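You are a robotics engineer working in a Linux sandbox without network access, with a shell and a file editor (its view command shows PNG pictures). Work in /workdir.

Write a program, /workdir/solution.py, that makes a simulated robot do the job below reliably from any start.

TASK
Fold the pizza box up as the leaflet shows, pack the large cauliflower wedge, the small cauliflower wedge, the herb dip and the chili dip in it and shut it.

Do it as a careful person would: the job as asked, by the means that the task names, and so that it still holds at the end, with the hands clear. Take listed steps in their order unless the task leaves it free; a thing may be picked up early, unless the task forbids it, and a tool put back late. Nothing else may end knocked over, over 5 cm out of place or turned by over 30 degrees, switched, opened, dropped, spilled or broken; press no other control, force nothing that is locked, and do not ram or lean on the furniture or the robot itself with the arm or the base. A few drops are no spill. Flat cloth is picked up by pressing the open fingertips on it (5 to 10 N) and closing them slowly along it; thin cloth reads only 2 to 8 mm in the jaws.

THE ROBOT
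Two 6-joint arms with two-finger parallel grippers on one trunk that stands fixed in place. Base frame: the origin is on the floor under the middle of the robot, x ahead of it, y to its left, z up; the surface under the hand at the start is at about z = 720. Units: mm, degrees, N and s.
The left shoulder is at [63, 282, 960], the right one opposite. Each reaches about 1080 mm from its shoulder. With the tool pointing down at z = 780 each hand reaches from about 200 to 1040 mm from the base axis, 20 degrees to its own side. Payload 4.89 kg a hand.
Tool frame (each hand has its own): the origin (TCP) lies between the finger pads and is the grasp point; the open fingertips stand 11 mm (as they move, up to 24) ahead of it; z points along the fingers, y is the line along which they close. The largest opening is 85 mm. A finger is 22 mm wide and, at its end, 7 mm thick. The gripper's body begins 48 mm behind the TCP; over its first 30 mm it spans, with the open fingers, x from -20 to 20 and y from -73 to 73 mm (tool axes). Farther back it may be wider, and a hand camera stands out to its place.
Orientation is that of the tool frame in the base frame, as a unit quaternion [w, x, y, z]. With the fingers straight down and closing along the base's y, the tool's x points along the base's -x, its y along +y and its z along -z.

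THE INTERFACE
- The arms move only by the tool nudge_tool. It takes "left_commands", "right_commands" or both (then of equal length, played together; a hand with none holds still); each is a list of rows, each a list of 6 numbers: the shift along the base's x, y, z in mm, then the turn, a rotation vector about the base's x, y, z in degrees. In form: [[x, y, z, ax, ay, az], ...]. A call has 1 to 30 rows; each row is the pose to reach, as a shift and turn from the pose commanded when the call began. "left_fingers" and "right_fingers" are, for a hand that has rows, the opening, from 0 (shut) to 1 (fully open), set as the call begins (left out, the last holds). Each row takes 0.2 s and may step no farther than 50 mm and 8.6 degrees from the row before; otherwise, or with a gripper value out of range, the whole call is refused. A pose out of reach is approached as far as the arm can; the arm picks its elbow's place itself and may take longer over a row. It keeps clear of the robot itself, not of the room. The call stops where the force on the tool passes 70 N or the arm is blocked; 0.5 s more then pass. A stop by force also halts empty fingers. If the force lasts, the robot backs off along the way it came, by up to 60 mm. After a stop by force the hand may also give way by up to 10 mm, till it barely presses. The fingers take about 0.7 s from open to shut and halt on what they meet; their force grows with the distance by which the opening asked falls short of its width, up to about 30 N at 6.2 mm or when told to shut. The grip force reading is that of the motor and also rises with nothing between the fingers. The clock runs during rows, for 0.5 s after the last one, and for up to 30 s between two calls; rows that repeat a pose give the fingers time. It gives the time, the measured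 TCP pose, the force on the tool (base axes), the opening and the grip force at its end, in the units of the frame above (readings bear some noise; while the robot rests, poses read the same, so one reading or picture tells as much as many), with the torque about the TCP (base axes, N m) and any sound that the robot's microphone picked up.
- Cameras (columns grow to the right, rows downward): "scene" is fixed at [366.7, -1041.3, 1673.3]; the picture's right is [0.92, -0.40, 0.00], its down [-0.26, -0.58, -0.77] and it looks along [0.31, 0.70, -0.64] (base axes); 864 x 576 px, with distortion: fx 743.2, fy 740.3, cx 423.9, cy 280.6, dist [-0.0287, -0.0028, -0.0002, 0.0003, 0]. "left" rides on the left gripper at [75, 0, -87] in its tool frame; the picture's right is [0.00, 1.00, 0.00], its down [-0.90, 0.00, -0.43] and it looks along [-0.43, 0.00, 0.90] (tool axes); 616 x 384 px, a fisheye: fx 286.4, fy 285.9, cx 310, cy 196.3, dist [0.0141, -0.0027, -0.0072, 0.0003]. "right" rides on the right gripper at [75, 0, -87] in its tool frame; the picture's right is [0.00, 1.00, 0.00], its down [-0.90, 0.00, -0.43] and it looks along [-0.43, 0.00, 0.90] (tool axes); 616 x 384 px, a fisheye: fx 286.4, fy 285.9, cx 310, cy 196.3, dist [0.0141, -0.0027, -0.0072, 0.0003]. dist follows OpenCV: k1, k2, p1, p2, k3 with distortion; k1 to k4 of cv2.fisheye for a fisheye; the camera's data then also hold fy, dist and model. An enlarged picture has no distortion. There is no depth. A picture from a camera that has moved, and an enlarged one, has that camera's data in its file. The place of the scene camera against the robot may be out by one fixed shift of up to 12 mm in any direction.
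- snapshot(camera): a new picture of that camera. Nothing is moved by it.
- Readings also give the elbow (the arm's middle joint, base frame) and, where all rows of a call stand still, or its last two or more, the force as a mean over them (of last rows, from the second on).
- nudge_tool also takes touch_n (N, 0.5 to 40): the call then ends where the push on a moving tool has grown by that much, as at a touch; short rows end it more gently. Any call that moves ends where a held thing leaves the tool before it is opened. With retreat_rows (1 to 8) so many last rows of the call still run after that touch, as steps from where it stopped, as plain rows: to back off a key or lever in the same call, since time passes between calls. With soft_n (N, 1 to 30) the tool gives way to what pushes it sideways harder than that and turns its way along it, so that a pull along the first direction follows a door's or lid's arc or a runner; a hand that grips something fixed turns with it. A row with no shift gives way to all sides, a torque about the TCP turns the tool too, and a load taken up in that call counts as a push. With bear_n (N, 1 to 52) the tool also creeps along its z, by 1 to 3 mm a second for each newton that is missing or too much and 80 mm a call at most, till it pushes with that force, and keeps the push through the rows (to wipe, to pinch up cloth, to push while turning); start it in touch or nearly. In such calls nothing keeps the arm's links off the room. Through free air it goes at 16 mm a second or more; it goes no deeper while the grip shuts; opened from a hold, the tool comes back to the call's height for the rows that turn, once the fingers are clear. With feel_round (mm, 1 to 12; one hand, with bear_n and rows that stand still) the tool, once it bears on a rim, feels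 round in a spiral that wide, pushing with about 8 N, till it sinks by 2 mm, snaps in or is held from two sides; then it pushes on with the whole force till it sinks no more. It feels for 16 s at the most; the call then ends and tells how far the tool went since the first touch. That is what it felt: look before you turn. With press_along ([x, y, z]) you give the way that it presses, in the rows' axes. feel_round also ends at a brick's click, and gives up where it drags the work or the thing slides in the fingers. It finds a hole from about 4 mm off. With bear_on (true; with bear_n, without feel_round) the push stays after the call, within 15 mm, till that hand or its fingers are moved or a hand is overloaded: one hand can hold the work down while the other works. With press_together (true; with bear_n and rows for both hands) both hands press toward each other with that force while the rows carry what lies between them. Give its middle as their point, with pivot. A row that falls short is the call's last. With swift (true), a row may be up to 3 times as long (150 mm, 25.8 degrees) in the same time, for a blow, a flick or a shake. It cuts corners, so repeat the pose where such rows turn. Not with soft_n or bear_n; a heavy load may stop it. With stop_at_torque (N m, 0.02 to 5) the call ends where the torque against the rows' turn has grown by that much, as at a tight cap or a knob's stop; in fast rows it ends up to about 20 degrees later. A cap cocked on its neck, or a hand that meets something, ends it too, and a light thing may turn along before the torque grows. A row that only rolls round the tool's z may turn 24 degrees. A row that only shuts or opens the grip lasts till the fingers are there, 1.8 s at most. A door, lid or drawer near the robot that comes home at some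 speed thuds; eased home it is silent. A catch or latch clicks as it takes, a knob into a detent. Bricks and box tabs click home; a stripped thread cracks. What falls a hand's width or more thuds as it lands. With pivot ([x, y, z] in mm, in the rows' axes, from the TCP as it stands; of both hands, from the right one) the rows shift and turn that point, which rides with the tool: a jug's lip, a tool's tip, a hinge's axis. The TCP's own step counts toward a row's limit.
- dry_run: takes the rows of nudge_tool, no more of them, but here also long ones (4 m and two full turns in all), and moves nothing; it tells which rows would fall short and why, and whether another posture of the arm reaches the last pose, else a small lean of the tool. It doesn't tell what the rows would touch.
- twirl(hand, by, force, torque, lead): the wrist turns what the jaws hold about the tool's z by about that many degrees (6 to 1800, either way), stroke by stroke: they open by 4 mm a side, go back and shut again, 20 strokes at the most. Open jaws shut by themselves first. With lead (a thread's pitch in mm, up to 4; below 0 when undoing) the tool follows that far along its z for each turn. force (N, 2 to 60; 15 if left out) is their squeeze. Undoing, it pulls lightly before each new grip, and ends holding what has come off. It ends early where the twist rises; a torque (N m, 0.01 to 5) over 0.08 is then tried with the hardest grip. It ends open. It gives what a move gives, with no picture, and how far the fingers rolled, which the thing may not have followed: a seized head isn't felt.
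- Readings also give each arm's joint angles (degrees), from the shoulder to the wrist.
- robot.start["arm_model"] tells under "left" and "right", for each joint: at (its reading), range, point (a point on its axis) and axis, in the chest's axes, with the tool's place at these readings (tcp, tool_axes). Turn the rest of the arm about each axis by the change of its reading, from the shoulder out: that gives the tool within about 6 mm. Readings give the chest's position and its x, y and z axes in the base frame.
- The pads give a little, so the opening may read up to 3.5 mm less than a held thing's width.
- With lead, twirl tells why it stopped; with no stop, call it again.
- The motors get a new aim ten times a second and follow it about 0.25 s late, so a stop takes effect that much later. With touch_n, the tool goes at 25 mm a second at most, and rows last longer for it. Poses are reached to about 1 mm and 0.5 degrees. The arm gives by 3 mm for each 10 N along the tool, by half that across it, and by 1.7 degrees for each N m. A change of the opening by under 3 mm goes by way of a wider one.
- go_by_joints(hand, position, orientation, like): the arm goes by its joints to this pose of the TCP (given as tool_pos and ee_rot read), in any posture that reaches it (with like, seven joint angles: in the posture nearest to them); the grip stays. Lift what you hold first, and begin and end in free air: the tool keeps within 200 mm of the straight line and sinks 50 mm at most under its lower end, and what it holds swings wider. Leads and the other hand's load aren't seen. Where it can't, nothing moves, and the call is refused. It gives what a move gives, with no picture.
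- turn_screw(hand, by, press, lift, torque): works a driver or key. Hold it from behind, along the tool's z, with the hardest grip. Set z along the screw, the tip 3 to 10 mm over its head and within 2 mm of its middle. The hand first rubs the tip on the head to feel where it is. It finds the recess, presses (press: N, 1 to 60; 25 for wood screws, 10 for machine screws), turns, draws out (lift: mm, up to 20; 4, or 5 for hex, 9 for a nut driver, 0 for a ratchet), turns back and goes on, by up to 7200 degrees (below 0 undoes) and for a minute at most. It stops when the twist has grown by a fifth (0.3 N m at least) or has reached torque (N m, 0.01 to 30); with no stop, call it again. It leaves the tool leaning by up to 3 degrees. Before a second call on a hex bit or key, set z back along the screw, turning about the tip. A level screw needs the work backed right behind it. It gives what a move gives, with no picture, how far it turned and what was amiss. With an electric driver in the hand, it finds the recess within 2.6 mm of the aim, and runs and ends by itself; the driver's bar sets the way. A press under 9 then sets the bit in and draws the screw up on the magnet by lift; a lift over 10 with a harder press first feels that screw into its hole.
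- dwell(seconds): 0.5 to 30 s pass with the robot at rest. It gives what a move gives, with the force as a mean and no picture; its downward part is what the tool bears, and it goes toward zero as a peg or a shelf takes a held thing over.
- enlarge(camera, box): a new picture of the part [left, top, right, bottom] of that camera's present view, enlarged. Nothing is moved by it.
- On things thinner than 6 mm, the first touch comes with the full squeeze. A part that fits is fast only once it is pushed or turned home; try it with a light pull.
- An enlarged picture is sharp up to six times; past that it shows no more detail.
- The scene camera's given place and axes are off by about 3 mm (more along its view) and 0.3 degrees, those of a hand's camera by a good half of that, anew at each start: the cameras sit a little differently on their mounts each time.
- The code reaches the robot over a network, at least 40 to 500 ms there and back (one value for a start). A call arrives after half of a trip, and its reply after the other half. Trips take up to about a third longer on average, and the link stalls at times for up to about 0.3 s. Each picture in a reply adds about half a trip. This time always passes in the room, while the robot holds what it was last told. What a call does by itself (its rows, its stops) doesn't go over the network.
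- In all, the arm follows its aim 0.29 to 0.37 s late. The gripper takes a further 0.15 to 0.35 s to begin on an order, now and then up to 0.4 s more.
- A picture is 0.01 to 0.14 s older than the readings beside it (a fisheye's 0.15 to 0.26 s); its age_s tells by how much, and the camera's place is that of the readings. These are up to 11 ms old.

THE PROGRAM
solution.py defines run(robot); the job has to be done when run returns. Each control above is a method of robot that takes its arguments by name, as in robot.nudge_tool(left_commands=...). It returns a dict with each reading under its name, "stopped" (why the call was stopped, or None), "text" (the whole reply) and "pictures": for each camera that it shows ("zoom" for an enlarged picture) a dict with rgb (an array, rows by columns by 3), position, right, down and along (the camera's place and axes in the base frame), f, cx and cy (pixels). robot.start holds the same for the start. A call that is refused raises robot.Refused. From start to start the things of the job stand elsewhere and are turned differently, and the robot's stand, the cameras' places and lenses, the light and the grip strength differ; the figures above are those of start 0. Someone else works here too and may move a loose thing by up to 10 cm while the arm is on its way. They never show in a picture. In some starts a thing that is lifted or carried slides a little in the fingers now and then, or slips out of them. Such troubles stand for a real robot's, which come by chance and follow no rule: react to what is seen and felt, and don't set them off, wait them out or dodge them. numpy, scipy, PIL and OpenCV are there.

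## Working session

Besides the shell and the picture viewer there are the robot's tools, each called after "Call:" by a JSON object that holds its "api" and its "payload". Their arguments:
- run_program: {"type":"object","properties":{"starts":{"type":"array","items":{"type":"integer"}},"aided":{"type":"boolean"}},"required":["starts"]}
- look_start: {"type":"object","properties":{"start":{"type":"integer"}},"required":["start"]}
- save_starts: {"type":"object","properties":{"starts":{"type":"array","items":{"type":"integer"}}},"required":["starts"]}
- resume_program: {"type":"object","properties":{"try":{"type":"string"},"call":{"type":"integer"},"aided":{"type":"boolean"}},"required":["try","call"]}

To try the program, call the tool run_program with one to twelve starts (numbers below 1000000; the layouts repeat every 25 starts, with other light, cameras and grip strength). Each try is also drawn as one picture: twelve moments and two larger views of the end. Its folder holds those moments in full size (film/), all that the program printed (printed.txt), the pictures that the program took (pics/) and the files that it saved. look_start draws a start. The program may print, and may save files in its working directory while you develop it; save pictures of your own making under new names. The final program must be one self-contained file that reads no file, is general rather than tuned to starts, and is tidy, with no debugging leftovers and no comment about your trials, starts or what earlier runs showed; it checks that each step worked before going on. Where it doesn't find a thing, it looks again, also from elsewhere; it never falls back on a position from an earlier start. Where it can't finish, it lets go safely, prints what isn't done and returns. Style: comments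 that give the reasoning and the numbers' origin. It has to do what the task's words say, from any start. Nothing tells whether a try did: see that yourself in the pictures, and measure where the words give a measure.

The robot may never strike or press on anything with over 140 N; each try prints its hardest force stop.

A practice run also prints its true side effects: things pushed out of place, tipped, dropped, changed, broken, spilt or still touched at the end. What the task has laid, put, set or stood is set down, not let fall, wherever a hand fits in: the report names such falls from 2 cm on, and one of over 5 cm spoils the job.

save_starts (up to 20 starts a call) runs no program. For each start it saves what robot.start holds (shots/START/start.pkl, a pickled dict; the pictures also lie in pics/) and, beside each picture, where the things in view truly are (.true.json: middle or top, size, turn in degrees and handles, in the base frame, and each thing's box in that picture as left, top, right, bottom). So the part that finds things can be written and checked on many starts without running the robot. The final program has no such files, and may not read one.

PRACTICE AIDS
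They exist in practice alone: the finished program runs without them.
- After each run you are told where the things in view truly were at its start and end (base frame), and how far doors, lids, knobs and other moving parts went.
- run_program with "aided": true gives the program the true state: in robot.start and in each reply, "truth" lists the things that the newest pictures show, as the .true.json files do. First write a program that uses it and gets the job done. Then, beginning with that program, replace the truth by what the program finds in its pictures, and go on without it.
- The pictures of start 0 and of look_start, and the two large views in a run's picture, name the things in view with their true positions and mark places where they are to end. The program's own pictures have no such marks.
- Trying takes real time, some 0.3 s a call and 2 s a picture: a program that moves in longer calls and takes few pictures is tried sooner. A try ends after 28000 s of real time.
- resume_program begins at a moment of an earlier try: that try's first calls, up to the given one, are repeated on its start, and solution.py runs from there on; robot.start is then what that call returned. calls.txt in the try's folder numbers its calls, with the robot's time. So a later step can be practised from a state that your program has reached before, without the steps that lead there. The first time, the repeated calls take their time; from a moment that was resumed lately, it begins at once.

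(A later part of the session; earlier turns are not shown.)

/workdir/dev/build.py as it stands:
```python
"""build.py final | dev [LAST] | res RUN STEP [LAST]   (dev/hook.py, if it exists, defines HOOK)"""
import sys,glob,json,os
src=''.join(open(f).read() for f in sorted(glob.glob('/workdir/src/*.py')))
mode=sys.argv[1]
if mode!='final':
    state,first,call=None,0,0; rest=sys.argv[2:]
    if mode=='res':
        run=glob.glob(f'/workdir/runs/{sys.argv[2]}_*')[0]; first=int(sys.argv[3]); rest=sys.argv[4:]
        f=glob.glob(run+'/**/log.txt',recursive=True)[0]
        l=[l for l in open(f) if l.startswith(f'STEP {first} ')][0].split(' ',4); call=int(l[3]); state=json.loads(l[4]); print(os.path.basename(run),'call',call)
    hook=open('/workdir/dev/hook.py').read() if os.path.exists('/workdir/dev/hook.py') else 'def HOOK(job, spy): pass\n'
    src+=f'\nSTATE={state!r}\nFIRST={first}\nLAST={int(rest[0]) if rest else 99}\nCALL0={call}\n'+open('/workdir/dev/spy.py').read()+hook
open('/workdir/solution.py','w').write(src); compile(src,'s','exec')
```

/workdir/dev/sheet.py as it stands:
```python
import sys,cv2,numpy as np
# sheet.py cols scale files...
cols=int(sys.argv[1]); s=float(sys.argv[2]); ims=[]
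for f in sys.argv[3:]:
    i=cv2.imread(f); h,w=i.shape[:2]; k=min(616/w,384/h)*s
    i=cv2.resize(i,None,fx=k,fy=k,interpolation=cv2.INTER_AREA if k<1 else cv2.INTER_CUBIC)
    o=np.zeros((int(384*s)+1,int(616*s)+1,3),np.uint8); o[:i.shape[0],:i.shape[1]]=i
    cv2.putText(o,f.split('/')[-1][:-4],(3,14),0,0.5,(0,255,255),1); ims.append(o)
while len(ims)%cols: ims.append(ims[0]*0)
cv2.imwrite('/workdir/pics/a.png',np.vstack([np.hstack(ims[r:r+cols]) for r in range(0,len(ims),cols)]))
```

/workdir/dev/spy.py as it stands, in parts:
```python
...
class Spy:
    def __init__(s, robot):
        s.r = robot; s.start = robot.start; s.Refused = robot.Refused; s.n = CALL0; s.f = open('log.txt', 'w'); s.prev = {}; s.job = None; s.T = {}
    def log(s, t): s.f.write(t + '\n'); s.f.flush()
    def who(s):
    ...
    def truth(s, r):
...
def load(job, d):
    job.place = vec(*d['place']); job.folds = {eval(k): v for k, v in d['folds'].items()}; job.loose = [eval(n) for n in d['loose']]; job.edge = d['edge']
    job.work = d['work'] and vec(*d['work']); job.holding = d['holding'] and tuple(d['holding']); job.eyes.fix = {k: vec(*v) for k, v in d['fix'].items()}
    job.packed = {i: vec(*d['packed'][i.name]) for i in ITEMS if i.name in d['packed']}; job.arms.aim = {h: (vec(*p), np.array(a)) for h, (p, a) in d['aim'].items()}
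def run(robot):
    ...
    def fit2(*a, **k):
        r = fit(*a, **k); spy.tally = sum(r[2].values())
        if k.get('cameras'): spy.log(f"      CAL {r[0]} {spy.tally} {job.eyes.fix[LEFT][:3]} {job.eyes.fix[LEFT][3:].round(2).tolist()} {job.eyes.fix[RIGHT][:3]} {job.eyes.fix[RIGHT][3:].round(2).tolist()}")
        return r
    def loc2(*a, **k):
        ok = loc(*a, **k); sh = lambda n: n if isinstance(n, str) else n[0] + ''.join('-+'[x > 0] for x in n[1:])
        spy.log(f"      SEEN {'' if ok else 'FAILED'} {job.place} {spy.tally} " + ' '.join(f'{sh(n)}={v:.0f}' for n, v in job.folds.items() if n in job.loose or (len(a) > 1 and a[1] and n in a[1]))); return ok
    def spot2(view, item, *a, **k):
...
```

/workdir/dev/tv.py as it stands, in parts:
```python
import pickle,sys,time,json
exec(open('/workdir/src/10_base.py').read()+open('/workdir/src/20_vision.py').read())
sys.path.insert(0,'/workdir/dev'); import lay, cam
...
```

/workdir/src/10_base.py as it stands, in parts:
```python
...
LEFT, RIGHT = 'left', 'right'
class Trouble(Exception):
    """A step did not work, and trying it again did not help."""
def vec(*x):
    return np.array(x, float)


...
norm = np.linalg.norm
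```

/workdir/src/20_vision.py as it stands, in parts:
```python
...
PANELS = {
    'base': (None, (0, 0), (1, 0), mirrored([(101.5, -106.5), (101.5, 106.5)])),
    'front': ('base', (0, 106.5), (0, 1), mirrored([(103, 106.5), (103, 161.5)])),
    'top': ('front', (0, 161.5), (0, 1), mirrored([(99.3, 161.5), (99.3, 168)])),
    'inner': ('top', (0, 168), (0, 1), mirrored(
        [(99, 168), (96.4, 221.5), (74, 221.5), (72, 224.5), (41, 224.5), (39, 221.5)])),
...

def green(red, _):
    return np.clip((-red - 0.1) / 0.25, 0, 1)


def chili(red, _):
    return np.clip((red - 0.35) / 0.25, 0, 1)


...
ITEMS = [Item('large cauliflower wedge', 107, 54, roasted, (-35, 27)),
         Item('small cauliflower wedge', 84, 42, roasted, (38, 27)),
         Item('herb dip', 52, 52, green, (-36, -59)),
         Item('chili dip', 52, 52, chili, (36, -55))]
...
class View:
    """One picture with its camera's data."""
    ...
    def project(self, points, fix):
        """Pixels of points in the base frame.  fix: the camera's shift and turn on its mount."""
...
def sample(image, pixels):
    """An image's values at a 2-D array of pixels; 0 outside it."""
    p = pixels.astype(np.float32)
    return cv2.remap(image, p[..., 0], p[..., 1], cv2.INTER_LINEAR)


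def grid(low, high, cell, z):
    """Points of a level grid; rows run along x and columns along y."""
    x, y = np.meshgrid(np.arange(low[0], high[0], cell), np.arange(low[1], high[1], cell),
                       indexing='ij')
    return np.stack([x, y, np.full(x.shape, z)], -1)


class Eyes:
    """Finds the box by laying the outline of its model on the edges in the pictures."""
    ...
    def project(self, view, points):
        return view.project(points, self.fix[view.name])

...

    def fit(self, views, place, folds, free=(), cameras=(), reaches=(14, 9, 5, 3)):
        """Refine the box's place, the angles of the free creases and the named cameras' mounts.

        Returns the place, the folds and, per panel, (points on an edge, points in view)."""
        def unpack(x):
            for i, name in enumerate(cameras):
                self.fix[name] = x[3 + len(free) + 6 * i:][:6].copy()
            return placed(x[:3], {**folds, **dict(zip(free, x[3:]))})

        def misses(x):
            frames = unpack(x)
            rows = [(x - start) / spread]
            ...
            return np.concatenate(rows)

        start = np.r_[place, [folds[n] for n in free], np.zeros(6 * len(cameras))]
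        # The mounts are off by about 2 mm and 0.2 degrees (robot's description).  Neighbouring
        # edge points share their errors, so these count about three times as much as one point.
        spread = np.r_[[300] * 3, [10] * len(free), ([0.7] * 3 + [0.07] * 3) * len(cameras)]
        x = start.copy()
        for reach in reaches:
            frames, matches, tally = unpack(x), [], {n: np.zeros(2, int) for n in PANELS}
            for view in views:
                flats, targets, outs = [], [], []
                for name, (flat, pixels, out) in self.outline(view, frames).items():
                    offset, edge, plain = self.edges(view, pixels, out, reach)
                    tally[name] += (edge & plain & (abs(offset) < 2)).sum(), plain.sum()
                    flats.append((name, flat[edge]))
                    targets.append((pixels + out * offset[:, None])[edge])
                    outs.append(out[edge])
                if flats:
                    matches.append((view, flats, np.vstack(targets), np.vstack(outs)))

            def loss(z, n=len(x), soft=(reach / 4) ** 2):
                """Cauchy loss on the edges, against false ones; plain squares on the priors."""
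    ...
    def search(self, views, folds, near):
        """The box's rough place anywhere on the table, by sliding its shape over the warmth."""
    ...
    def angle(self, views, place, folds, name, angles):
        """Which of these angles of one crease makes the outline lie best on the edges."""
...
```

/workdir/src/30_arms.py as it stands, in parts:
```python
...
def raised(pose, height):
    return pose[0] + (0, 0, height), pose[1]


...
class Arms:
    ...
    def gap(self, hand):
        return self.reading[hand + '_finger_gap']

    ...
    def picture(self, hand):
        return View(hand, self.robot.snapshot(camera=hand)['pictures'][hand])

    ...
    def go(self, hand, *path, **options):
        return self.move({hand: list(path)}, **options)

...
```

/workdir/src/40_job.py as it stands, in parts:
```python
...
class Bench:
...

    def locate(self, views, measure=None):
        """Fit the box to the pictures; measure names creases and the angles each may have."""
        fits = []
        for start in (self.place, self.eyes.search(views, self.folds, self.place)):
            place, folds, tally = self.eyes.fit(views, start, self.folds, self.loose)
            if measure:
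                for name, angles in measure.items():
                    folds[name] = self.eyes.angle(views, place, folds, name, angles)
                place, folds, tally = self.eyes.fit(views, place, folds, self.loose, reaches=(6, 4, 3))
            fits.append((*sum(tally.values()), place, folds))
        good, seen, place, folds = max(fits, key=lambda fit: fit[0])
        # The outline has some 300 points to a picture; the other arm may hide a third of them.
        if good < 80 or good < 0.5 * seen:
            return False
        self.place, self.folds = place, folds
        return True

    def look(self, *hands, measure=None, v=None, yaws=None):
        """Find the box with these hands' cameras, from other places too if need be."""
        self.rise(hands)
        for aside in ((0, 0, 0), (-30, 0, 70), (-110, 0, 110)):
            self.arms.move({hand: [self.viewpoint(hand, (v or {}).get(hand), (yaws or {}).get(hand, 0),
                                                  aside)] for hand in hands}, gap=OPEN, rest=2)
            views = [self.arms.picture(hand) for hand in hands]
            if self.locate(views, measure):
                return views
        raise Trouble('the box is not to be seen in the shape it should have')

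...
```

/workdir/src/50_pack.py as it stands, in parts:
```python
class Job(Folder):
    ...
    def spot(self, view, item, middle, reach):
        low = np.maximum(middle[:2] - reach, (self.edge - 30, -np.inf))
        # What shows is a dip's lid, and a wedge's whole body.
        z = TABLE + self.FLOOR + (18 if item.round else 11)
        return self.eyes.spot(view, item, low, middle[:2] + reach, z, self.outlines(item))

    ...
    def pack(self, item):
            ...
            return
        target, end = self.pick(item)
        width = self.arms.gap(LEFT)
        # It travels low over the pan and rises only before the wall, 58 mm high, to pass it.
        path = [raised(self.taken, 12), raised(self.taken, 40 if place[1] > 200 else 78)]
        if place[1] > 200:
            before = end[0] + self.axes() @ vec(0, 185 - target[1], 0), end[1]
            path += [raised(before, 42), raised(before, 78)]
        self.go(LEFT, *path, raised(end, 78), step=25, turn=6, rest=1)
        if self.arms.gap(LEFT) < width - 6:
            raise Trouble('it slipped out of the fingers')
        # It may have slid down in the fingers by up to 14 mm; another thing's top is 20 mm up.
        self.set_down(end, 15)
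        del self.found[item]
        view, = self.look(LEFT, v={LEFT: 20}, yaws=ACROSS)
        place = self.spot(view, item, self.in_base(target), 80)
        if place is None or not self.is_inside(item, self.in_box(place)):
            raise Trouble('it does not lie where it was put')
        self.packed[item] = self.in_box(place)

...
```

View /workdir/pics/a.png

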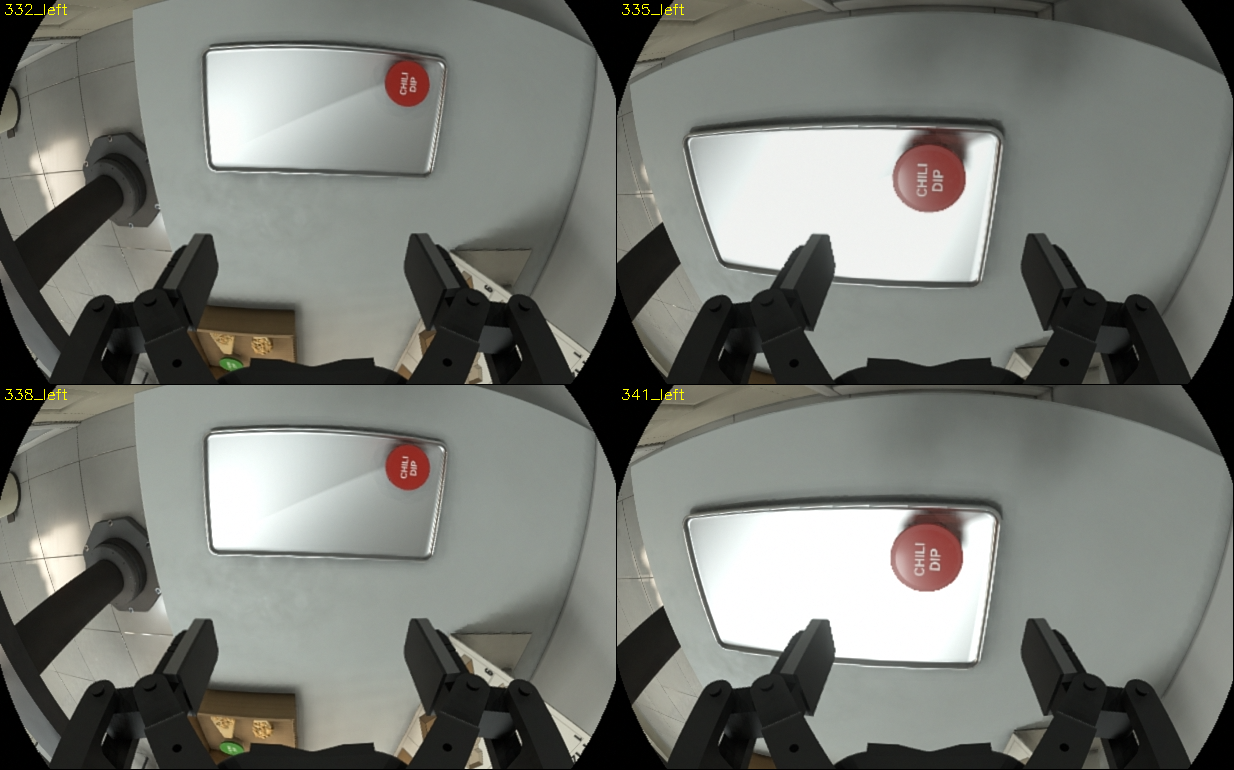

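```bash
cd /workdir; cat dev/ti.py; cat > dev/off.py <<'E'
import glob,json,sys
exec(''.join(open(f).read() for f in sorted(glob.glob('/workdir/src/*.py'))))
np.set_printoptions(precision=2,suppress=True,linewidth=200)
from PIL import Image
def view(f):
    d=json.load(open(f[:-4]+'.json')); d['rgb']=np.array(Image.open(f).convert('RGB')); return View(f[:-4].split('_')[-1],d)
E
cat > /tmp/t.py <<'E'
exec(open('/workdir/dev/off.py').read())
v=view('/workdir/runs/048_start8/pics/335_left.png'); e=Eyes(); it=ITEMS[3]
m=vec(972,402); it.least=0
print(e.spot(v,it,m-90,m+90,742))
pixels=e.project(v,grid(m-90,m+90,1,742)); seen=v.logs[v.lit>0]
logs=sample(v.logs,pixels)-np.median(seen-seen[:,1:2],0); red=logs[...,0]-logs[...,1]
print(np.median(seen-seen[:,1:2],0)); print(red[60:125:5,60:125:5]); print(sample(v.lit,pixels)[60:125:5,60:125:5])
print(v.rgb[180,290:340:5])
E
python3 /tmp/t.py
```

```text
from tv import *
E=Eyes()
def test(v,T,low,high):
    o=''; oth=[]
    for it in ITEMS:
        t0=time.time(); p=E.spot(v,it,vec(*low),high,742 if it.round else 735,oth); t=T[it.name]
        if p is not None: oth.append(it.outline(p))
        o+=' | none' if p is None else f" | {p[:2]-t['centre'][:2]}"+('' if it.round else f" {(p[2]-t['yaw']+180)%360-180:.0f}")
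    return o+f' {time.time()-t0:.2f}s'
for k in range(12):
    s=pickle.load(open(f'/workdir/shots/{k}/start.pkl','rb')); print(k,test(View('left',s['pictures']['left']),lay.truth(k),(520,-300),(1150,560)))
T=lay.truth(8)
for f in ('306','308','311','313','318','320'):
    print(f,test(View('left',cam.load(f'/workdir/runs/045_start8/pics/{f}_left.png')),T,(520,-300),(1150,560)),test(View('left',cam.load(f'/workdir/runs/045_start8/pics/{f}_left.png')),T,(730,250),(1020,460)))
[975. 405.   0.]
[-0.04  0.   -0.04]
[[0.03 0.03 0.03 0.03 0.03 0.03 0.03 0.01 0.01 0.03 0.03 0.03 0.03]
 [0.03 0.03 0.03 0.04 0.15 0.28 0.28 0.29 0.1  0.01 0.03 0.03 0.03]
 [0.03 0.03 0.05 0.28 0.19 0.17 0.19 0.21 0.34 0.41 0.02 0.01 0.02]
 [0.03 0.04 0.31 0.27 0.28 0.29 0.31 0.33 0.38 0.44 0.48 0.06 0.03]
 [0.03 0.15 0.35 0.36 0.25 0.32 0.34 0.39 0.44 0.51 0.53 0.38 0.2 ]
 [0.03 0.3  0.42 0.42 0.35 0.17 0.15 0.22 0.21 0.6  0.64 0.63 0.36]
 [0.03 0.35 0.49 0.51 0.51 0.52 0.55 0.58 0.61 0.67 0.7  0.6  0.5 ]
 [0.03 0.34 0.55 0.58 0.46 0.39 0.19 0.23 0.68 0.74 0.72 0.62 0.45]
 [0.03 0.12 0.57 0.63 0.65 0.65 0.65 0.73 0.73 0.78 0.7  0.43 0.43]
 [0.03 0.03 0.4  0.67 0.7  0.73 0.73 0.76 0.8  0.73 0.59 0.32 0.36]
 [0.03 0.03 0.04 0.36 0.64 0.73 0.77 0.76 0.7  0.56 0.29 0.26 0.2 ]
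 [0.01 0.01 0.03 0.03 0.06 0.16 0.23 0.14 0.02 0.02 0.04 0.05 0.07]
 [0.   0.   0.01 0.01 0.02 0.02 0.03 0.03 0.01 0.02 0.02 0.02 0.03]]
[[1. 1. 1. 1. 1. 1. 1. 1. 1. 1. 1. 1. 1.]
 [1. 1. 1. 1. 1. 1. 1. 1. 1. 1. 1. 1. 1.]
 [1. 1. 1. 1. 1. 1. 1. 1. 1. 1. 1. 1. 1.]
 [1. 1. 1. 1. 1. 1. 1. 1. 1. 1. 1. 1. 1.]
 [1. 1. 1. 1. 1. 1. 1. 1. 1. 1. 1. 1. 1.]
 [1. 1. 1. 1. 1. 1. 1. 1. 1. 1. 1. 1. 1.]
 [1. 1. 1. 1. 1. 1. 1. 1. 1. 1. 1. 1. 1.]
 [1. 1. 1. 1. 1. 1. 1. 1. 1. 1. 1. 1. 1.]
 [1. 1. 1. 1. 1. 1. 1. 1. 1. 1. 1. 1. 1.]
 [1. 1. 1. 1. 1. 1. 1. 1. 1. 1. 1. 1. 1.]
 [1. 1. 1. 1. 1. 1. 1. 1. 1. 1. 1. 1. 1.]
 [1. 1. 1. 1. 1. 1. 1. 1. 1. 1. 1. 1. 1.]
 [1. 1. 1. 1. 1. 1. 1. 1. 1. 1. 1. 1. 1.]]
[[168.38 130.51 127.94]
 [158.35 114.14 109.76]
 [171.98 140.82 136.93]
 [185.6  173.33 168.71]
 [146.68  99.84  95.81]
 [152.92 103.17  98.74]
 [173.38 148.12 143.27]
 [158.65 113.69 109.63]
 [134.42  64.52  59.94]
 [134.07  63.63  59.5 ]]
```

```bash
cd /workdir; cat > /tmp/t.py <<'E'
exec(open('/workdir/dev/off.py').read())
sys.path.insert(0,'/workdir/dev'); import lay
e=Eyes()
def stats(v,c,r):
    g=grid(c[:2]-r,c[:2]+r,1,c[2]); k=norm(g[...,:2]-c[:2],axis=-1)<r
    px=e.project(v,g); seen=v.logs[v.lit>0]
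    logs=sample(v.logs,px)-np.median(seen-seen[:,1:2],0); lit=sample(v.lit,px)[k].mean()
    red=(logs[...,0]-logs[...,1])[k]; yel=(logs[...,1]-logs[...,2])[k]
    return f"r{np.percentile(red,[15,50,85])} y{np.percentile(yel,[15,50,85])} {lit:.1f}"
for k in range(12):
    T=lay.truth(k); f=glob.glob(f'/workdir/shots/{k}/**/*left.png',recursive=True)[0]; v=view(f)
    print(k,' | '.join(n[:5]+' '+stats(v,vec(*T[n]['centre'][:2],z),r) for n,z,r in (('herb dip',744,20),('chili dip',744,20),('large cauliflower wedge',740,15))))
for f in ('261','264','278','295','299','312'):
    v=view(f'/workdir/runs/048_start8/pics/{f}_left.png'); T=lay.truth(8)
    print(f,' | '.join(n[:5]+' '+stats(v,vec(*T[n]['centre'][:2],z),r) for n,z,r in (('herb dip',744,20),('chili dip',744,20),('large cauliflower wedge',740,15))))
for f in ('276','293','309'):
    v=view(f'/workdir/runs/048_start8/pics/{f}_left.png'); print(f,'card',stats(v,vec(765,-125,723),20),'wedge',stats(v,vec(692,-35,740),15),'herb',stats(v,vec(691,-128,743),20))
E
python3 /tmp/t.py; cd runs/048_start8/pics; python3 /workdir/dev/sheet.py 2 1 261_left.png 264_left.png 299_left.png 309_left.png
```

```text
0 herb  r[-0.57 -0.5  -0.28] y[0.3  0.56 0.66] 1.0 | chili r[0.53 0.87 1.  ] y[0.01 0.04 0.06] 1.0 | large r[0.16 0.19 0.21] y[0.34 0.38 0.43] 1.0
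1 herb  r[-0.64 -0.59 -0.29] y[0.3  0.7  0.75] 1.0 | chili r[0.53 1.04 1.14] y[0.01 0.08 0.11] 1.0 | large r[0.13 0.17 0.2 ] y[0.3  0.37 0.43] 1.0
2 herb  r[-0.46 -0.38 -0.3 ] y[0.3 0.4 0.5] 1.0 | chili r[0.04 0.36 0.68] y[-0.01  0.    0.02] 0.7 | large r[0.16 0.19 0.21] y[0.31 0.39 0.45] 1.0
3 herb  r[-0.58 -0.52 -0.26] y[0.25 0.58 0.66] 1.0 | chili r[-0.01  0.    0.58] y[0.   0.01 0.03] 1.0 | large r[0.14 0.17 0.2 ] y[0.3  0.36 0.41] 1.0
4 herb  r[-0.53 -0.45 -0.29] y[0.3  0.49 0.6 ] 1.0 | chili r[0.48 0.79 0.93] y[0.   0.03 0.05] 1.0 | large r[0.16 0.19 0.22] y[0.33 0.39 0.43] 1.0
5 herb  r[-0.6  -0.54 -0.28] y[0.3  0.6  0.69] 1.0 | chili r[0.5  0.88 1.06] y[0.01 0.05 0.09] 1.0 | large r[0.15 0.17 0.19] y[0.32 0.36 0.42] 1.0
6 herb  r[-0.64 -0.59 -0.34] y[0.31 0.64 0.71] 1.0 | chili r[0.51 0.97 1.07] y[-0.01  0.05  0.08] 1.0 | large r[0.12 0.16 0.19] y[0.28 0.34 0.4 ] 1.0
7 herb  r[-0.57 -0.51 -0.31] y[0.32 0.55 0.63] 1.0 | chili r[0.52 0.85 0.97] y[-0.    0.03  0.04] 1.0 | large r[0.14 0.17 0.2 ] y[0.29 0.35 0.41] 1.0
8 herb  r[-0.38 -0.11 -0.  ] y[-0.02  0.1   0.34] 0.4 | chili r[0.11 0.46 0.72] y[-0.04 -0.01  0.  ] 0.8 | large r[0.11 0.15 0.18] y[0.26 0.37 0.41] 1.0
9 herb  r[-0.66 -0.61 -0.29] y[0.23 0.63 0.7 ] 1.0 | chili r[0.49 0.95 1.05] y[-0.03  0.03  0.06] 1.0 | large r[0.1  0.14 0.18] y[0.26 0.33 0.39] 1.0
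10 herb  r[-0.62 -0.59 -0.27] y[0.29 0.71 0.74] 1.0 | chili r[0.51 0.93 1.12] y[0.01 0.06 0.1 ] 1.0 | large r[0.15 0.18 0.22] y[0.31 0.37 0.44] 1.0
11 herb  r[-0.6  -0.53 -0.29] y[0.33 0.63 0.73] 1.0 | chili r[0.58 0.99 1.14] y[0.03 0.09 0.12] 1.0 | large r[0.19 0.21 0.24] y[0.35 0.39 0.45] 1.0
261 herb  r[-0.59 -0.57 -0.25] y[0.29 0.69 0.73] 1.0 | chili r[0.49 1.09 1.13] y[0.02 0.11 0.13] 1.0 | large r[0.15 0.19 0.23] y[0.3  0.39 0.47] 1.0
264 herb  r[-0.57  0.01  0.04] y[0.01 0.04 0.7 ] 0.6 | chili r[0.46 1.08 1.11] y[0.02 0.1  0.12] 1.0 | large r[0.14 0.19 0.23] y[0.26 0.36 0.45] 1.0
278 herb  r[-0.59 -0.56 -0.24] y[0.28 0.69 0.73] 1.0 | chili r[0.5  1.09 1.13] y[0.02 0.11 0.13] 1.0 | large r[-0.01 -0.   -0.  ] y[-0.03 -0.03 -0.03] 1.0
295 herb  r[-0.59 -0.57 -0.25] y[0.29 0.7  0.74] 1.0 | chili r[0.5  1.09 1.13] y[0.02 0.11 0.14] 1.0 | large r[-0.01 -0.01 -0.  ] y[-0.03 -0.03 -0.02] 1.0
299 herb  r[-0.44 -0.26 -0.12] y[0.11 0.27 0.5 ] 1.0 | chili r[0.45 1.03 1.09] y[0.03 0.11 0.13] 1.0 | large r[0.01 0.01 0.04] y[-0.04 -0.03 -0.03] 1.0
312 herb  r[-0.    0.    0.01] y[-0.01 -0.   -0.  ] 1.0 | chili r[0.5  1.09 1.12] y[0.02 0.11 0.13] 1.0 | large r[-0.01 -0.01 -0.  ] y[-0.03 -0.03 -0.03] 1.0
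276 card r[0.17 0.18 0.18] y[0.24 0.25 0.25] 1.0 wedge r[0.14 0.19 0.22] y[0.28 0.38 0.48] 1.0 herb r[0.17 0.18 0.18] y[0.25 0.25 0.26] 1.0
293 card r[0.17 0.18 0.18] y[0.25 0.25 0.26] 1.0 wedge r[0.14 0.18 0.22] y[0.28 0.39 0.48] 1.0 herb r[0.17 0.18 0.18] y[0.25 0.26 0.26] 1.0
309 card r[0.18 0.18 0.18] y[0.25 0.25 0.26] 1.0 wedge r[0.14 0.19 0.22] y[0.27 0.38 0.47] 1.0 herb r[-0.42 -0.32 -0.19] y[0.17 0.29 0.41] 1.0
```

View /workdir/pics/a.png

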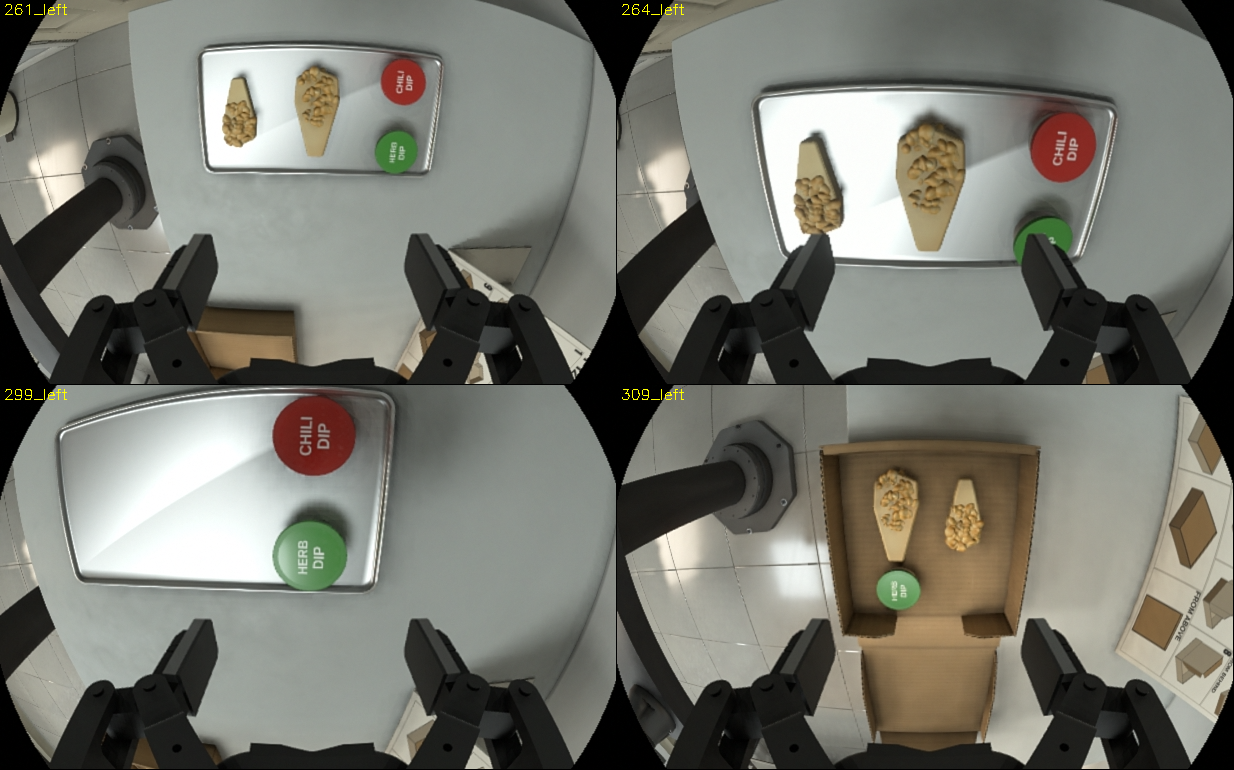

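```bash
cd /workdir; python3 - <<'E'
p='src/20_vision.py'; s=open(p).read()
s=s.replace('''def green(red, _):
    return np.clip((-red - 0.1) / 0.25, 0, 1)


def chili(red, _):
    return np.clip((red - 0.35) / 0.25, 0, 1)
''','''# Glare washes a dip's lid out to a fifth of its colour, so these two go by its hue.

def green(red, yellow):
    return np.clip((np.minimum(-red, yellow) - 0.03) / 0.12, 0, 1)


def chili(red, yellow):
    return np.clip((red - 2 * abs(yellow) - 0.04) / 0.15, 0, 1)
''')
s=s.replace('''    def fit(self, views, place, folds, free=(), cameras=(), reaches=(14, 9, 5, 3)):
        """Refine the box's place, the angles of the free creases and the named cameras' mounts.

        Returns the place, the folds and, per panel, (points on an edge, points in view)."""''','''    def fit(self, views, place, folds, free=(), cameras=(), reaches=(14, 9, 5, 3)):
        """Refine the box's place, the angles of the free creases and the named cameras' mounts.

        Returns the place, the folds and how many outline points are (on an edge, in view)."""''')
s=s.replace("frames, matches, tally = unpack(x), [], {n: np.zeros(2, int) for n in PANELS}","frames, matches, tally = unpack(x), [], np.zeros(2, int)")
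s=s.replace("tally[name] += (edge","tally += (edge")
open(p,'w').write(s)
p='src/40_job.py'; s=open(p).read()
old=s[s.index("    def locate(self"):s.index("    def look(self")]
new='''    def locate(self, views, measure=None):
        """Fit the box to the pictures; measure names creases and the angles each may have."""
        measure = measure or {}

        def fit(start):
            place, folds, tally = self.eyes.fit(views, start, self.folds, self.loose)
            if measure:
                for name, angles in measure.items():
                    folds[name] = self.eyes.angle(views, place, folds, name, angles)
                place, folds, tally = self.eyes.fit(views, place, folds, self.loose, reaches=(6, 4, 3))
            return *tally, place, folds

        good, seen, place, folds = max(map(fit, (self.place, self.eyes.search(views, self.folds, self.place))),
                                       key=lambda result: result[0])
        # The outline has some 300 points to a picture; the other arm may hide a third of them.
        if good < 80 or good < 0.5 * seen:
            return False
        # A crease that was not looked for may be seen badly from here, so its angle is not kept.
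        self.place = place
        self.folds.update({name: folds[name] for name in measure})
        return True

'''
s=s.replace(old,new)
open(p,'w').write(s)
p='src/50_pack.py'; s=open(p).read()
s=s.replace('''        self.go(LEFT, *path, raised(end, 78), step=25, turn=6, rest=1)
        if self.arms.gap(LEFT) < width - 6:
            raise Trouble('it slipped out of the fingers')
''','''        self.go(LEFT, *path, raised(end, 78), step=25, turn=6, rest=1)
        if self.arms.gap(LEFT) < width - 6:
            raise Trouble('it slipped out of the fingers')
        before = self.place
        if self.locate([self.arms.picture(RIGHT)]) and norm(self.place - before) > 8:
            raise Trouble('the box has been moved')
        self.place = before
''')
open(p,'w').write(s)
p='dev/spy.py'; s=open(p).read()
s=s.replace("r = fit(*a, **k); spy.tally = sum(r[2].values())","r = fit(*a, **k); spy.fits.append(r); spy.tally = r[2]")
s=s.replace("ok = loc(*a, **k); sh","spy.fits = []; ok = loc(*a, **k); n = len(spy.fits) // 2; b = max((spy.fits[n - 1], spy.fits[-1]), key=lambda r: r[2][0]); spy.tally = b[2]; sh")
s=s.replace("for n, v in job.folds.items() if n in job.loose or","for n, v in b[1].items() if n in job.loose or")
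s=s.replace("s.T = {}\n","s.T = {}; s.fits = []\n")
open(p,'w').write(s)
E
cat > dev/hook.py <<'E'
def HOOK(job, spy): job.folds['flap']=62
E
sed -i 's/sum(tally.values())/tally/' dev/tv.py; python3 dev/build.py res 048 9; (cd dev; python3 ti.py)
```

```text
048_start8 call 261
0  | [-4.2  1. ] 4 | [-1.3  0.3] 4 | [0.2 1.3] | [4.8 0.4] 0.02s
1  | [-4.5 -1.3] 2 | [-5.2 -1.7] -1 | [-1.1 -1.3] | [-2.4 -1.3] 0.02s
2  | [-90.5  22.7] -179 | [73.8 14. ] 86 | [-10.6   0.1] | [-11.9  -1. ] 0.02s
3  | [-6.2  1.4] 6 | [-3.6  1.4] 2 | [-2.1  0.7] | none 0.02s
4  | [-4.5 -4. ] 2 | [-2.5 -0.4] 0 | [-3.2 -0.6] | [11.4 -1.3] 0.02s
5  | [-2.5 -0.6] 6 | [-2.6 -3.3] 4 | [ 0.5 -3.3] | [-0.4  1.4] 0.03s
6  | [-6.2  1.4] 0 | [-6.2  1.4] 2 | [-0.8  3.3] | [-0.1  2.7] 0.02s
7  | [-5.5  0. ] 6 | [-6.3  2.3] 6 | [-2.1  2.7] | [-5.2  2.7] 0.02s
8  | [-93.8  11.3] -177 | [71.5 21.3] 93 | [-13.6   2. ] | [-12.2   0.9] 0.02s
9  | [-3.8 -3. ] 2 | [-2.9 -4. ] -2 | [-1.4 -4.3] | [-0.1 -5. ] 0.02s
10  | [-2.5 -0.7] 1 | [-1.2 -2.7] 1 | [ 1.9 -2.3] | [-0.1  1. ] 0.02s
11  | [-1.2 -0.3] 2 | [-0.2 -4.3] 0 | [ 3.5 -5. ] | [ 4.5 -4. ] 0.02s
306  | [-3.2 -2. ] 0 | [-3.1 -2.7] -2 | [-2.9 -0.7] | [-1.6  0.9] 0.02s  | [-4. -1.] 0 | [-3. -1.] 0 | [-2. -1.] | [-1. -1.] 0.02s
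308  | [-0.5  0.6] -2 | [-0.5 -0. ] -4 | [-0.3  2. ] | [1.1 0.9] 0.03s  | [-1.  4.] 2 | [-1.  0.] -2 | [-1.  3.] | [1. 1.] 0.02s
311  | [-0.5  3.3] 0 | [-0.5 -0. ] -2 | [-0.3  2. ] | [1.1 0.9] 0.03s  | [-1.  1.] 2 | [-1.  0.] 0 | [-1.  1.] | [2. 1.] 0.02s
313  | [-3.2  3.3] 3 | none | [-2.9 -0.7] | [-1.6  0.9] 0.03s  | [-3.  1.] 2 | none | [-1. -1.] | [-1.  0.] 0.03s
318  | [-5.9 -4.7] -2 | [-3.1 -5.4] -2 | [-0.3  2. ] | [-1.6  3.6] 0.03s  | [-7. -5.] -4 | [-5. -6.] -2 | [0. 3.] | [-2.  3.] 0.03s
320  | none | none | none | none 0.02s  | none | none | none | none 0.01s
```

Call:
{"api": "resume_program", "payload": {"try": "048_start8", "call": 261, "aided": true}}

```text
start 8: the program ran to its end; ended at 770 s after 55 calls; force stops 0; side effects: none; picture: runs/049_start8/film.png
truly, at the start (base frame, mm): pizza box middle [807.0, 50.0, 721.0], turned 164.0 degrees; large cauliflower wedge middle [875.0, 363.0, 734.0], turned 87.0 degrees; pizza box inside top [807.0, 48.0, 723.0], turned 164.0 degrees; small cauliflower wedge middle [787.0, 369.0, 734.0], turned -93.0 degrees; herb dip middle [968.0, 319.0, 734.0], turned 87.0 degrees; chili dip middle [972.0, 400.0, 734.0], turned 87.0 degrees; pizza box right lid wing middle [620.0, -174.0, 721.0], turned to 0.0 degrees (shut 90.0, open 0.0); pizza box right back ear middle [647.0, -42.0, 721.0], turned to 0.0 degrees (shut 90.0, open 0.0); pizza box right front ear middle [720.0, 213.0, 721.0], turned to -0.0 degrees (shut 90.0, open 0.0); door lever middle [539.0, 722.0, 1021.0], turned to -0.0 degrees (shut 0.0, open 40.0); pizza box lid middle [735.0, -203.0, 721.0], turned to 0.0 degrees (shut 90.0, open 0.0); pizza box back wall middle [771.0, -79.0, 721.0], turned to -0.0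 degrees (shut 90.0, open 0.0); pizza box right side middle [683.0, 85.0, 721.0], turned to 0.0 degrees (shut 90.0, open 0.0); pizza box lid flap middle [701.0, -323.0, 721.0], turned to 0.0 degrees (shut 90.0, open 0.0); small sheet pan middle [880.0, 364.0, 725.0], turned 87.0 degrees; pizza box inner wall middle [861.0, 238.0, 721.0], turned to -0.0 degrees (shut 90.0, open 0.0)
truly, at the end (base frame, mm): pizza box wall top middle [733.0, 36.0, 776.0], turned to 94.4 degrees (shut 90.0, open 0.0); pizza box lid flap middle [733.0, 27.0, 751.0], turned to 87.0 degrees (shut 90.0, open 0.0); pizza box front wall middle [733.0, 39.0, 749.0], turned to 89.5 degrees (shut 90.0, open 0.0); pizza box inner wall middle [733.0, 32.0, 749.0], turned to 84.8 degrees (shut 90.0, open 0.0); pizza box back wall middle [730.0, -175.0, 749.0], turned to 87.8 degrees (shut 90.0, open 0.0); pizza box lid middle [731.0, -75.0, 775.0], turned to 92.8 degrees (shut 90.0, open 0.0); pizza box right back ear middle [658.0, -170.0, 749.0], turned to 89.5 degrees (shut 90.0, open 0.0); pizza box left lid wing middle [826.0, -73.0, 754.0], turned to 95.2 degrees (shut 90.0, open 0.0); pizza box left side middle [833.0, -69.0, 749.0], turned to 89.7 degrees (shut 90.0, open 0.0); pizza box right lid wing middle [636.0, -70.0, 754.0], turned to 94.3 degrees (shut 90.0, open 0.0); pizza box right side middle [630.0, -66.0, 749.0], turned to 89.7 degrees (shut 90.0, open 0.0); small sheet pan middle [880.0, 364.0, 725.0], turned 87.0 degrees; pizza box leaflet middle [1155.0, -61.0, 853.0], turned -95.0 degrees
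truly, parts that move: pizza box right lid wing turns from 90 (shut) to 0 (open) degrees: 0 at the start, 0 to 159.7 on the way, 94.3 at the end; pizza box right back ear turns from 90 (shut) to 0 (open) degrees: 0 at the start, 0 to 90 on the way, 89.5 at the end; pizza box right front ear turns from 90 (shut) to 0 (open) degrees: -0 at the start, -0 to 89.6 on the way, 89.6 at the end; door lever turns from 0 (shut) to 40 (open) degrees: -0 at the start, -0 to -0 on the way, -0 at the end; pizza box lid turns from 90 (shut) to 0 (open) degrees: 0 at the start, 0 to 92.8 on the way, 92.8 at the end; pizza box back wall turns from 90 (shut) to 0 (open) degrees: -0 at the start, -0.1 to 90.5 on the way, 87.8 at the end; pizza box right side turns from 90 (shut) to 0 (open) degrees: 0 at the start, 0 to 89.8 on the way, 89.7 at the end; pizza box lid flap turns from 90 (shut) to 0 (open) degrees: 0 at the start, 0 to 107.7 on the way, 87 at the end
ok
```

```bash
cd /workdir; rm dev/hook.py; cut -c1-190 runs/049_start8/log.txt | grep -v '^STEP' | grep -v 'picture<' | head -175
```

```text
#262 640s survey<pack L[130.4 410.6 250.9] e[0.4 0.6 0.9] F[0.3 -0.1 0.1] g85.0 
      TRUE box [728.0, -69.0, 721.0] -1 tilt 0 | FW=89.5 LBE=86.3 LLW=95.7 Ld=1.7 LF=62.3 RBE=86.3 RLW=94.6 WT=94.5 large c([692.0, -43.0, 733.0], 88.0, 0) small c([767.0, -40.0, 733.0], -90
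      SPOT chili d [972.  400.3   0. ]
#264 643s over<pick<pack L[238.1 469.6 123.9] e[-0. -1.1 0.5] F[0.6 0.6 -0.5] g85.0 
#265 644s wait<pick<pack
      TRUE box [728.0, -69.0, 721.0] -1 tilt 0 | LS=89.8
      SPOT chili d [971.  399.3   0. ]
#267 647s pick<pack L[237.2 468.9 60.2] e[0.1 -0.7 0.8] F[-0.4 0.6 -0.4] g66.3 
#268 649s pick<pack L[238. 469.9 33.9] e[0.9 0.2 0.5] F[0.8 -0.9 -0.2] g66.3 
#269 652s grip<pick<pack L[237.9 469.9 34.2] e[0.8 0.2 0.8] F[0.1 0.9 0.7] g51.8 
#270 659s pack L[35.9 -55.8 110.6] e[-0.1 0.2 -0.6] F[-0.3 -0.4 -0.5] g51.8 
      TRUE box [728.0, -69.0, 721.0] -1 tilt 0 | IW=84.7 LFE=89.6 RFE=89.6 RS=89.8 chili d([763.0, -123.0, 811.0], 87.0, 0)
      SEEN  [727.5 -69.   -0.6] [279 281] flap=64 wing-=95 wing+=95
#272 661s set_down<pack L[36. -55.8 55.5] e[0.  0.2 -0.7] F[-0.  0.2 -1.1] g51.8 
#273 664s set_down<pack L[36.5 -56.2 33.1] e[0.5 -0.2 9.9] F[0.4 0.5 1.6] g51.8 TOUCH
#274 666s grip<set_down<pack L[36.5 -56.2 33.2] e[0.5 -0.2 0.1] F[-0.8 0.2 -0.2] g60.2 
#275 668s set_down<pack L[35.7 -55.6 112.2] e[-0.3 0.4 -0.9] F[0. -0.7 0. ] g60.2 
#276 670s look<pack L[-0.  17.8 236.2] e[-0. -2.2 1.2] F[-0.1 -0.  0.5] g85.1 
      TRUE box [728.0, -69.0, 721.0] -1 tilt 0 |  chili d([764.0, -123.0, 733.0], 87.0, 0)
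      SEEN  [727.8 -67.5  -0.8] [272 280] flap=93 wing-=97 wing+=97
      SPOT chili d [ 763.1 -123.     0. ]
#278 674s hold<shut R[35.1 -162.6 237.9] e[-2.1 -2.6 2.9] F[-1. -0.9 0.2] g85.0 
#279 676s over<hold<shut L[-0.3 111.3 89.1] e[-0.3 -0.1 0.6] F[-0.2 0.1 0.2] g55.1 
#280 679s feel<hold<shut L[-0.1 111.3 76.5] e[-0.1 -0.1 8. ] F[0.1 0.5 0. ] g55.1 TOUCH
#281 681s bear<hold<shut L[0.9 111.2 75.4] e[0.9 -0.2 -1.1] F[-3.  1.4 22.2] g56.5 
#282 682s look<hold<shut R[34.4 -162.3 238. ] e[-2.8 -2.3 3. ] F[0.6 -0.8 0.3] g85.0 
      TRUE box [728.0, -69.0, 721.0] -1 tilt 0 | 
      SEEN  [728.6 -68.3  -1.5] [373 405] flap=43 wing-=100 wing+=92
#284 687s over<pinch_flap<raise_lid R[ 0.2 -404.3  77.5] e[0.2 0.3 0.5] F[0.1 0.6 0.7] g29.4 
#285 688s pinch_flap<raise_lid<shut R[-0.3 -388.8  46.5] e[-0.3 -0.6 0.4] F[-0.2 0.1 0.2] g29.4 
#286 691s grip<pinch_flap<raise_lid R[-0.5 -387.1  46.2] e[-0.5 1.1 0.1] F[-0.6 3.1 0.3] g3.4 
#287 696s carry_lid<raise_lid<shut R[-0.2 -23.1 285.3] e[-0.2 1.2 2. ] F[-2.9 -1.2 -1.1] g3.4 
#288 702s wait<raise_lid<shut
#289 706s carry_lid<raise_lid<shut R[ 0.7 -343.6 165.7] e[0.7 -0.8 0.8] F[-1.9 -3.5 1.9] g3.4 
#290 708s grip<drop_flap<raise_lid R[ 1.1 -342.6 165. ] e[1.1 0.2 0.1] F[-0.7 0.1 -0.4] g40.2 
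#291 710s drop_flap<raise_lid<shut R[ 0.2 -347.7 222.2] e[0.2 0.1 -0.5] F[0.2 0.3 0.3] g40.2 
#292 712s look<shut R[36.9 -157.5 265.5] e[0.5 2.5 -3.3] F[-1.  0.7 0.1] g85.2 
      TRUE box [731.0, -72.0, 721.0] -1 tilt 0 | Ld=5.9 LF=57.0 large c([694.0, -46.0, 733.0], 87.0, 0) small c([770.0, -44.0, 733.0], -90.0, 0) herb di([693.0, -131.0, 733.0], 87.0, 0) chil
      SEEN  [731.3 -71.3  -0.7] [344 348] flap=52 back=17 lid=12 wing-=95 wing+=95
#294 719s swing_lid<shut R[ 0.2 -361.6  48.2] e[0.2 -1.2 3.3] F[-0.2 -0.3 0.3] g0.2 
#295 723s swing_lid<shut R[-0. -128.3 172.3] e[-0. -3.8 4. ] F[0.7 -0.8 0.9] g0.2 
#296 726s swing_lid<shut R[-0.4 -133.1 129.8] e[-0.4 -3.4 3.3] F[0. -0.5 -0.8] g85.2 
#297 728s swing_lid<shut R[0.4 -99.9 91.3] e[0.4 -3.1 4. ] F[0. -1.8 0.2] g85.2 
#298 730s swing_lid<shut R[0.3 -88.1 86.3] e[0.3 -1.8 3.4] F[-0.7 -1.8 0.1] g85.2 
#299 731s unload<tuck<shut L[-1.6 115.5 78.8] e[-0.5 0.5 -2.9] F[-0.2 0.6 -0.4] g55.1 stopped in row 5 (left hand): the held thing left the tool; the commanded pose is now the measured one
#300 733s unload<tuck<shut L[-0.1 115.2 81.2] e[1.  0.2 -0.5] F[0.3 0.9 -0.1] g55.1 
#301 734s tuck<shut L[-0. 154.4 83.3] e[-0.  0.2 -0.4] F[-0.2 -0.  0.3] g55.1 
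#302 737s tuck<shut R[0.1 -76.4 77.3] e[0.1 -1.7 4.3] F[-0.4 -1.  1.1] g85.2 
#303 739s tuck<shut L[0.1 108.4 82.6] e[0.1 1.2 -0.1] F[1.2 2.2 -1.7] g54.6 
#304 742s tuck<shut R[0.6 -70.3 68.4] e[0.6 -0.3 2.4] F[1. -2.1 7. ] g85.3 
#305 744s tuck<shut L[0.2 139.2 84.8] e[0.2 -0. -0.9] F[-0.6 0.2 0.1] g55.3 
#306 745s over<tuck<shut L[1.7 139.2 133.6] e[1.7 -0.1 -1.4] F[-0.7 0.3 -1. ] g55.3 
#307 747s over<tuck<shut L[0.8 78.3 119.9] e[0.8 -0.1 0.3] F[0.5 0.1 -1. ] g55.3 
#308 750s tuck<shut L[0.2 77.9 77.7] e[0.2 -0.5 -0.4] F[0.1 -0.3 0.7] g55.3 
#309 757s wait<shut
#310 759s shut R[0.7 -80.2 105.1] e[0.7 -0.2 -0.9] F[0.4 0.1 -0.1] g85.4 
#311 760s shut L[0.1 77.9 117.3] e[0.1 -0.5 -0.8] F[0.3 0.2 -1. ] g55.3 
#312 762s rise<shut R[0.8 -79.9 118.6] e[0.8 0.1 -1.4] F[0.7 0.5 -1.4] g85.4 
#313 765s wait<shut
#314 769s look<shut L[34.5 129.8 234.1] e[0.8 -0.2 -0.9] F[-1. -0.4 -0.2] g85.2 R[34.1 -161.1 233.9] e[0.4 -1.1 -1.1] F[-0.3 0.6 0.3] g85.4 
      TRUE box [731.0, -68.0, 721.0] -1 tilt 0 | BW=87.8 LBE=89.5 Ld=92.8 LF=87.0 RBE=89.5 large c([695.0, -42.0, 733.0], 88.0, 0) small c([770.0, -39.0, 733.0], -90.0, 0) herb di([693.0, -1
      TRUE box [731.0, -68.0, 721.0] -1 tilt 0 | 
      SEEN  [732.6 -67.6  -0.7] [504 533] lid=91
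```

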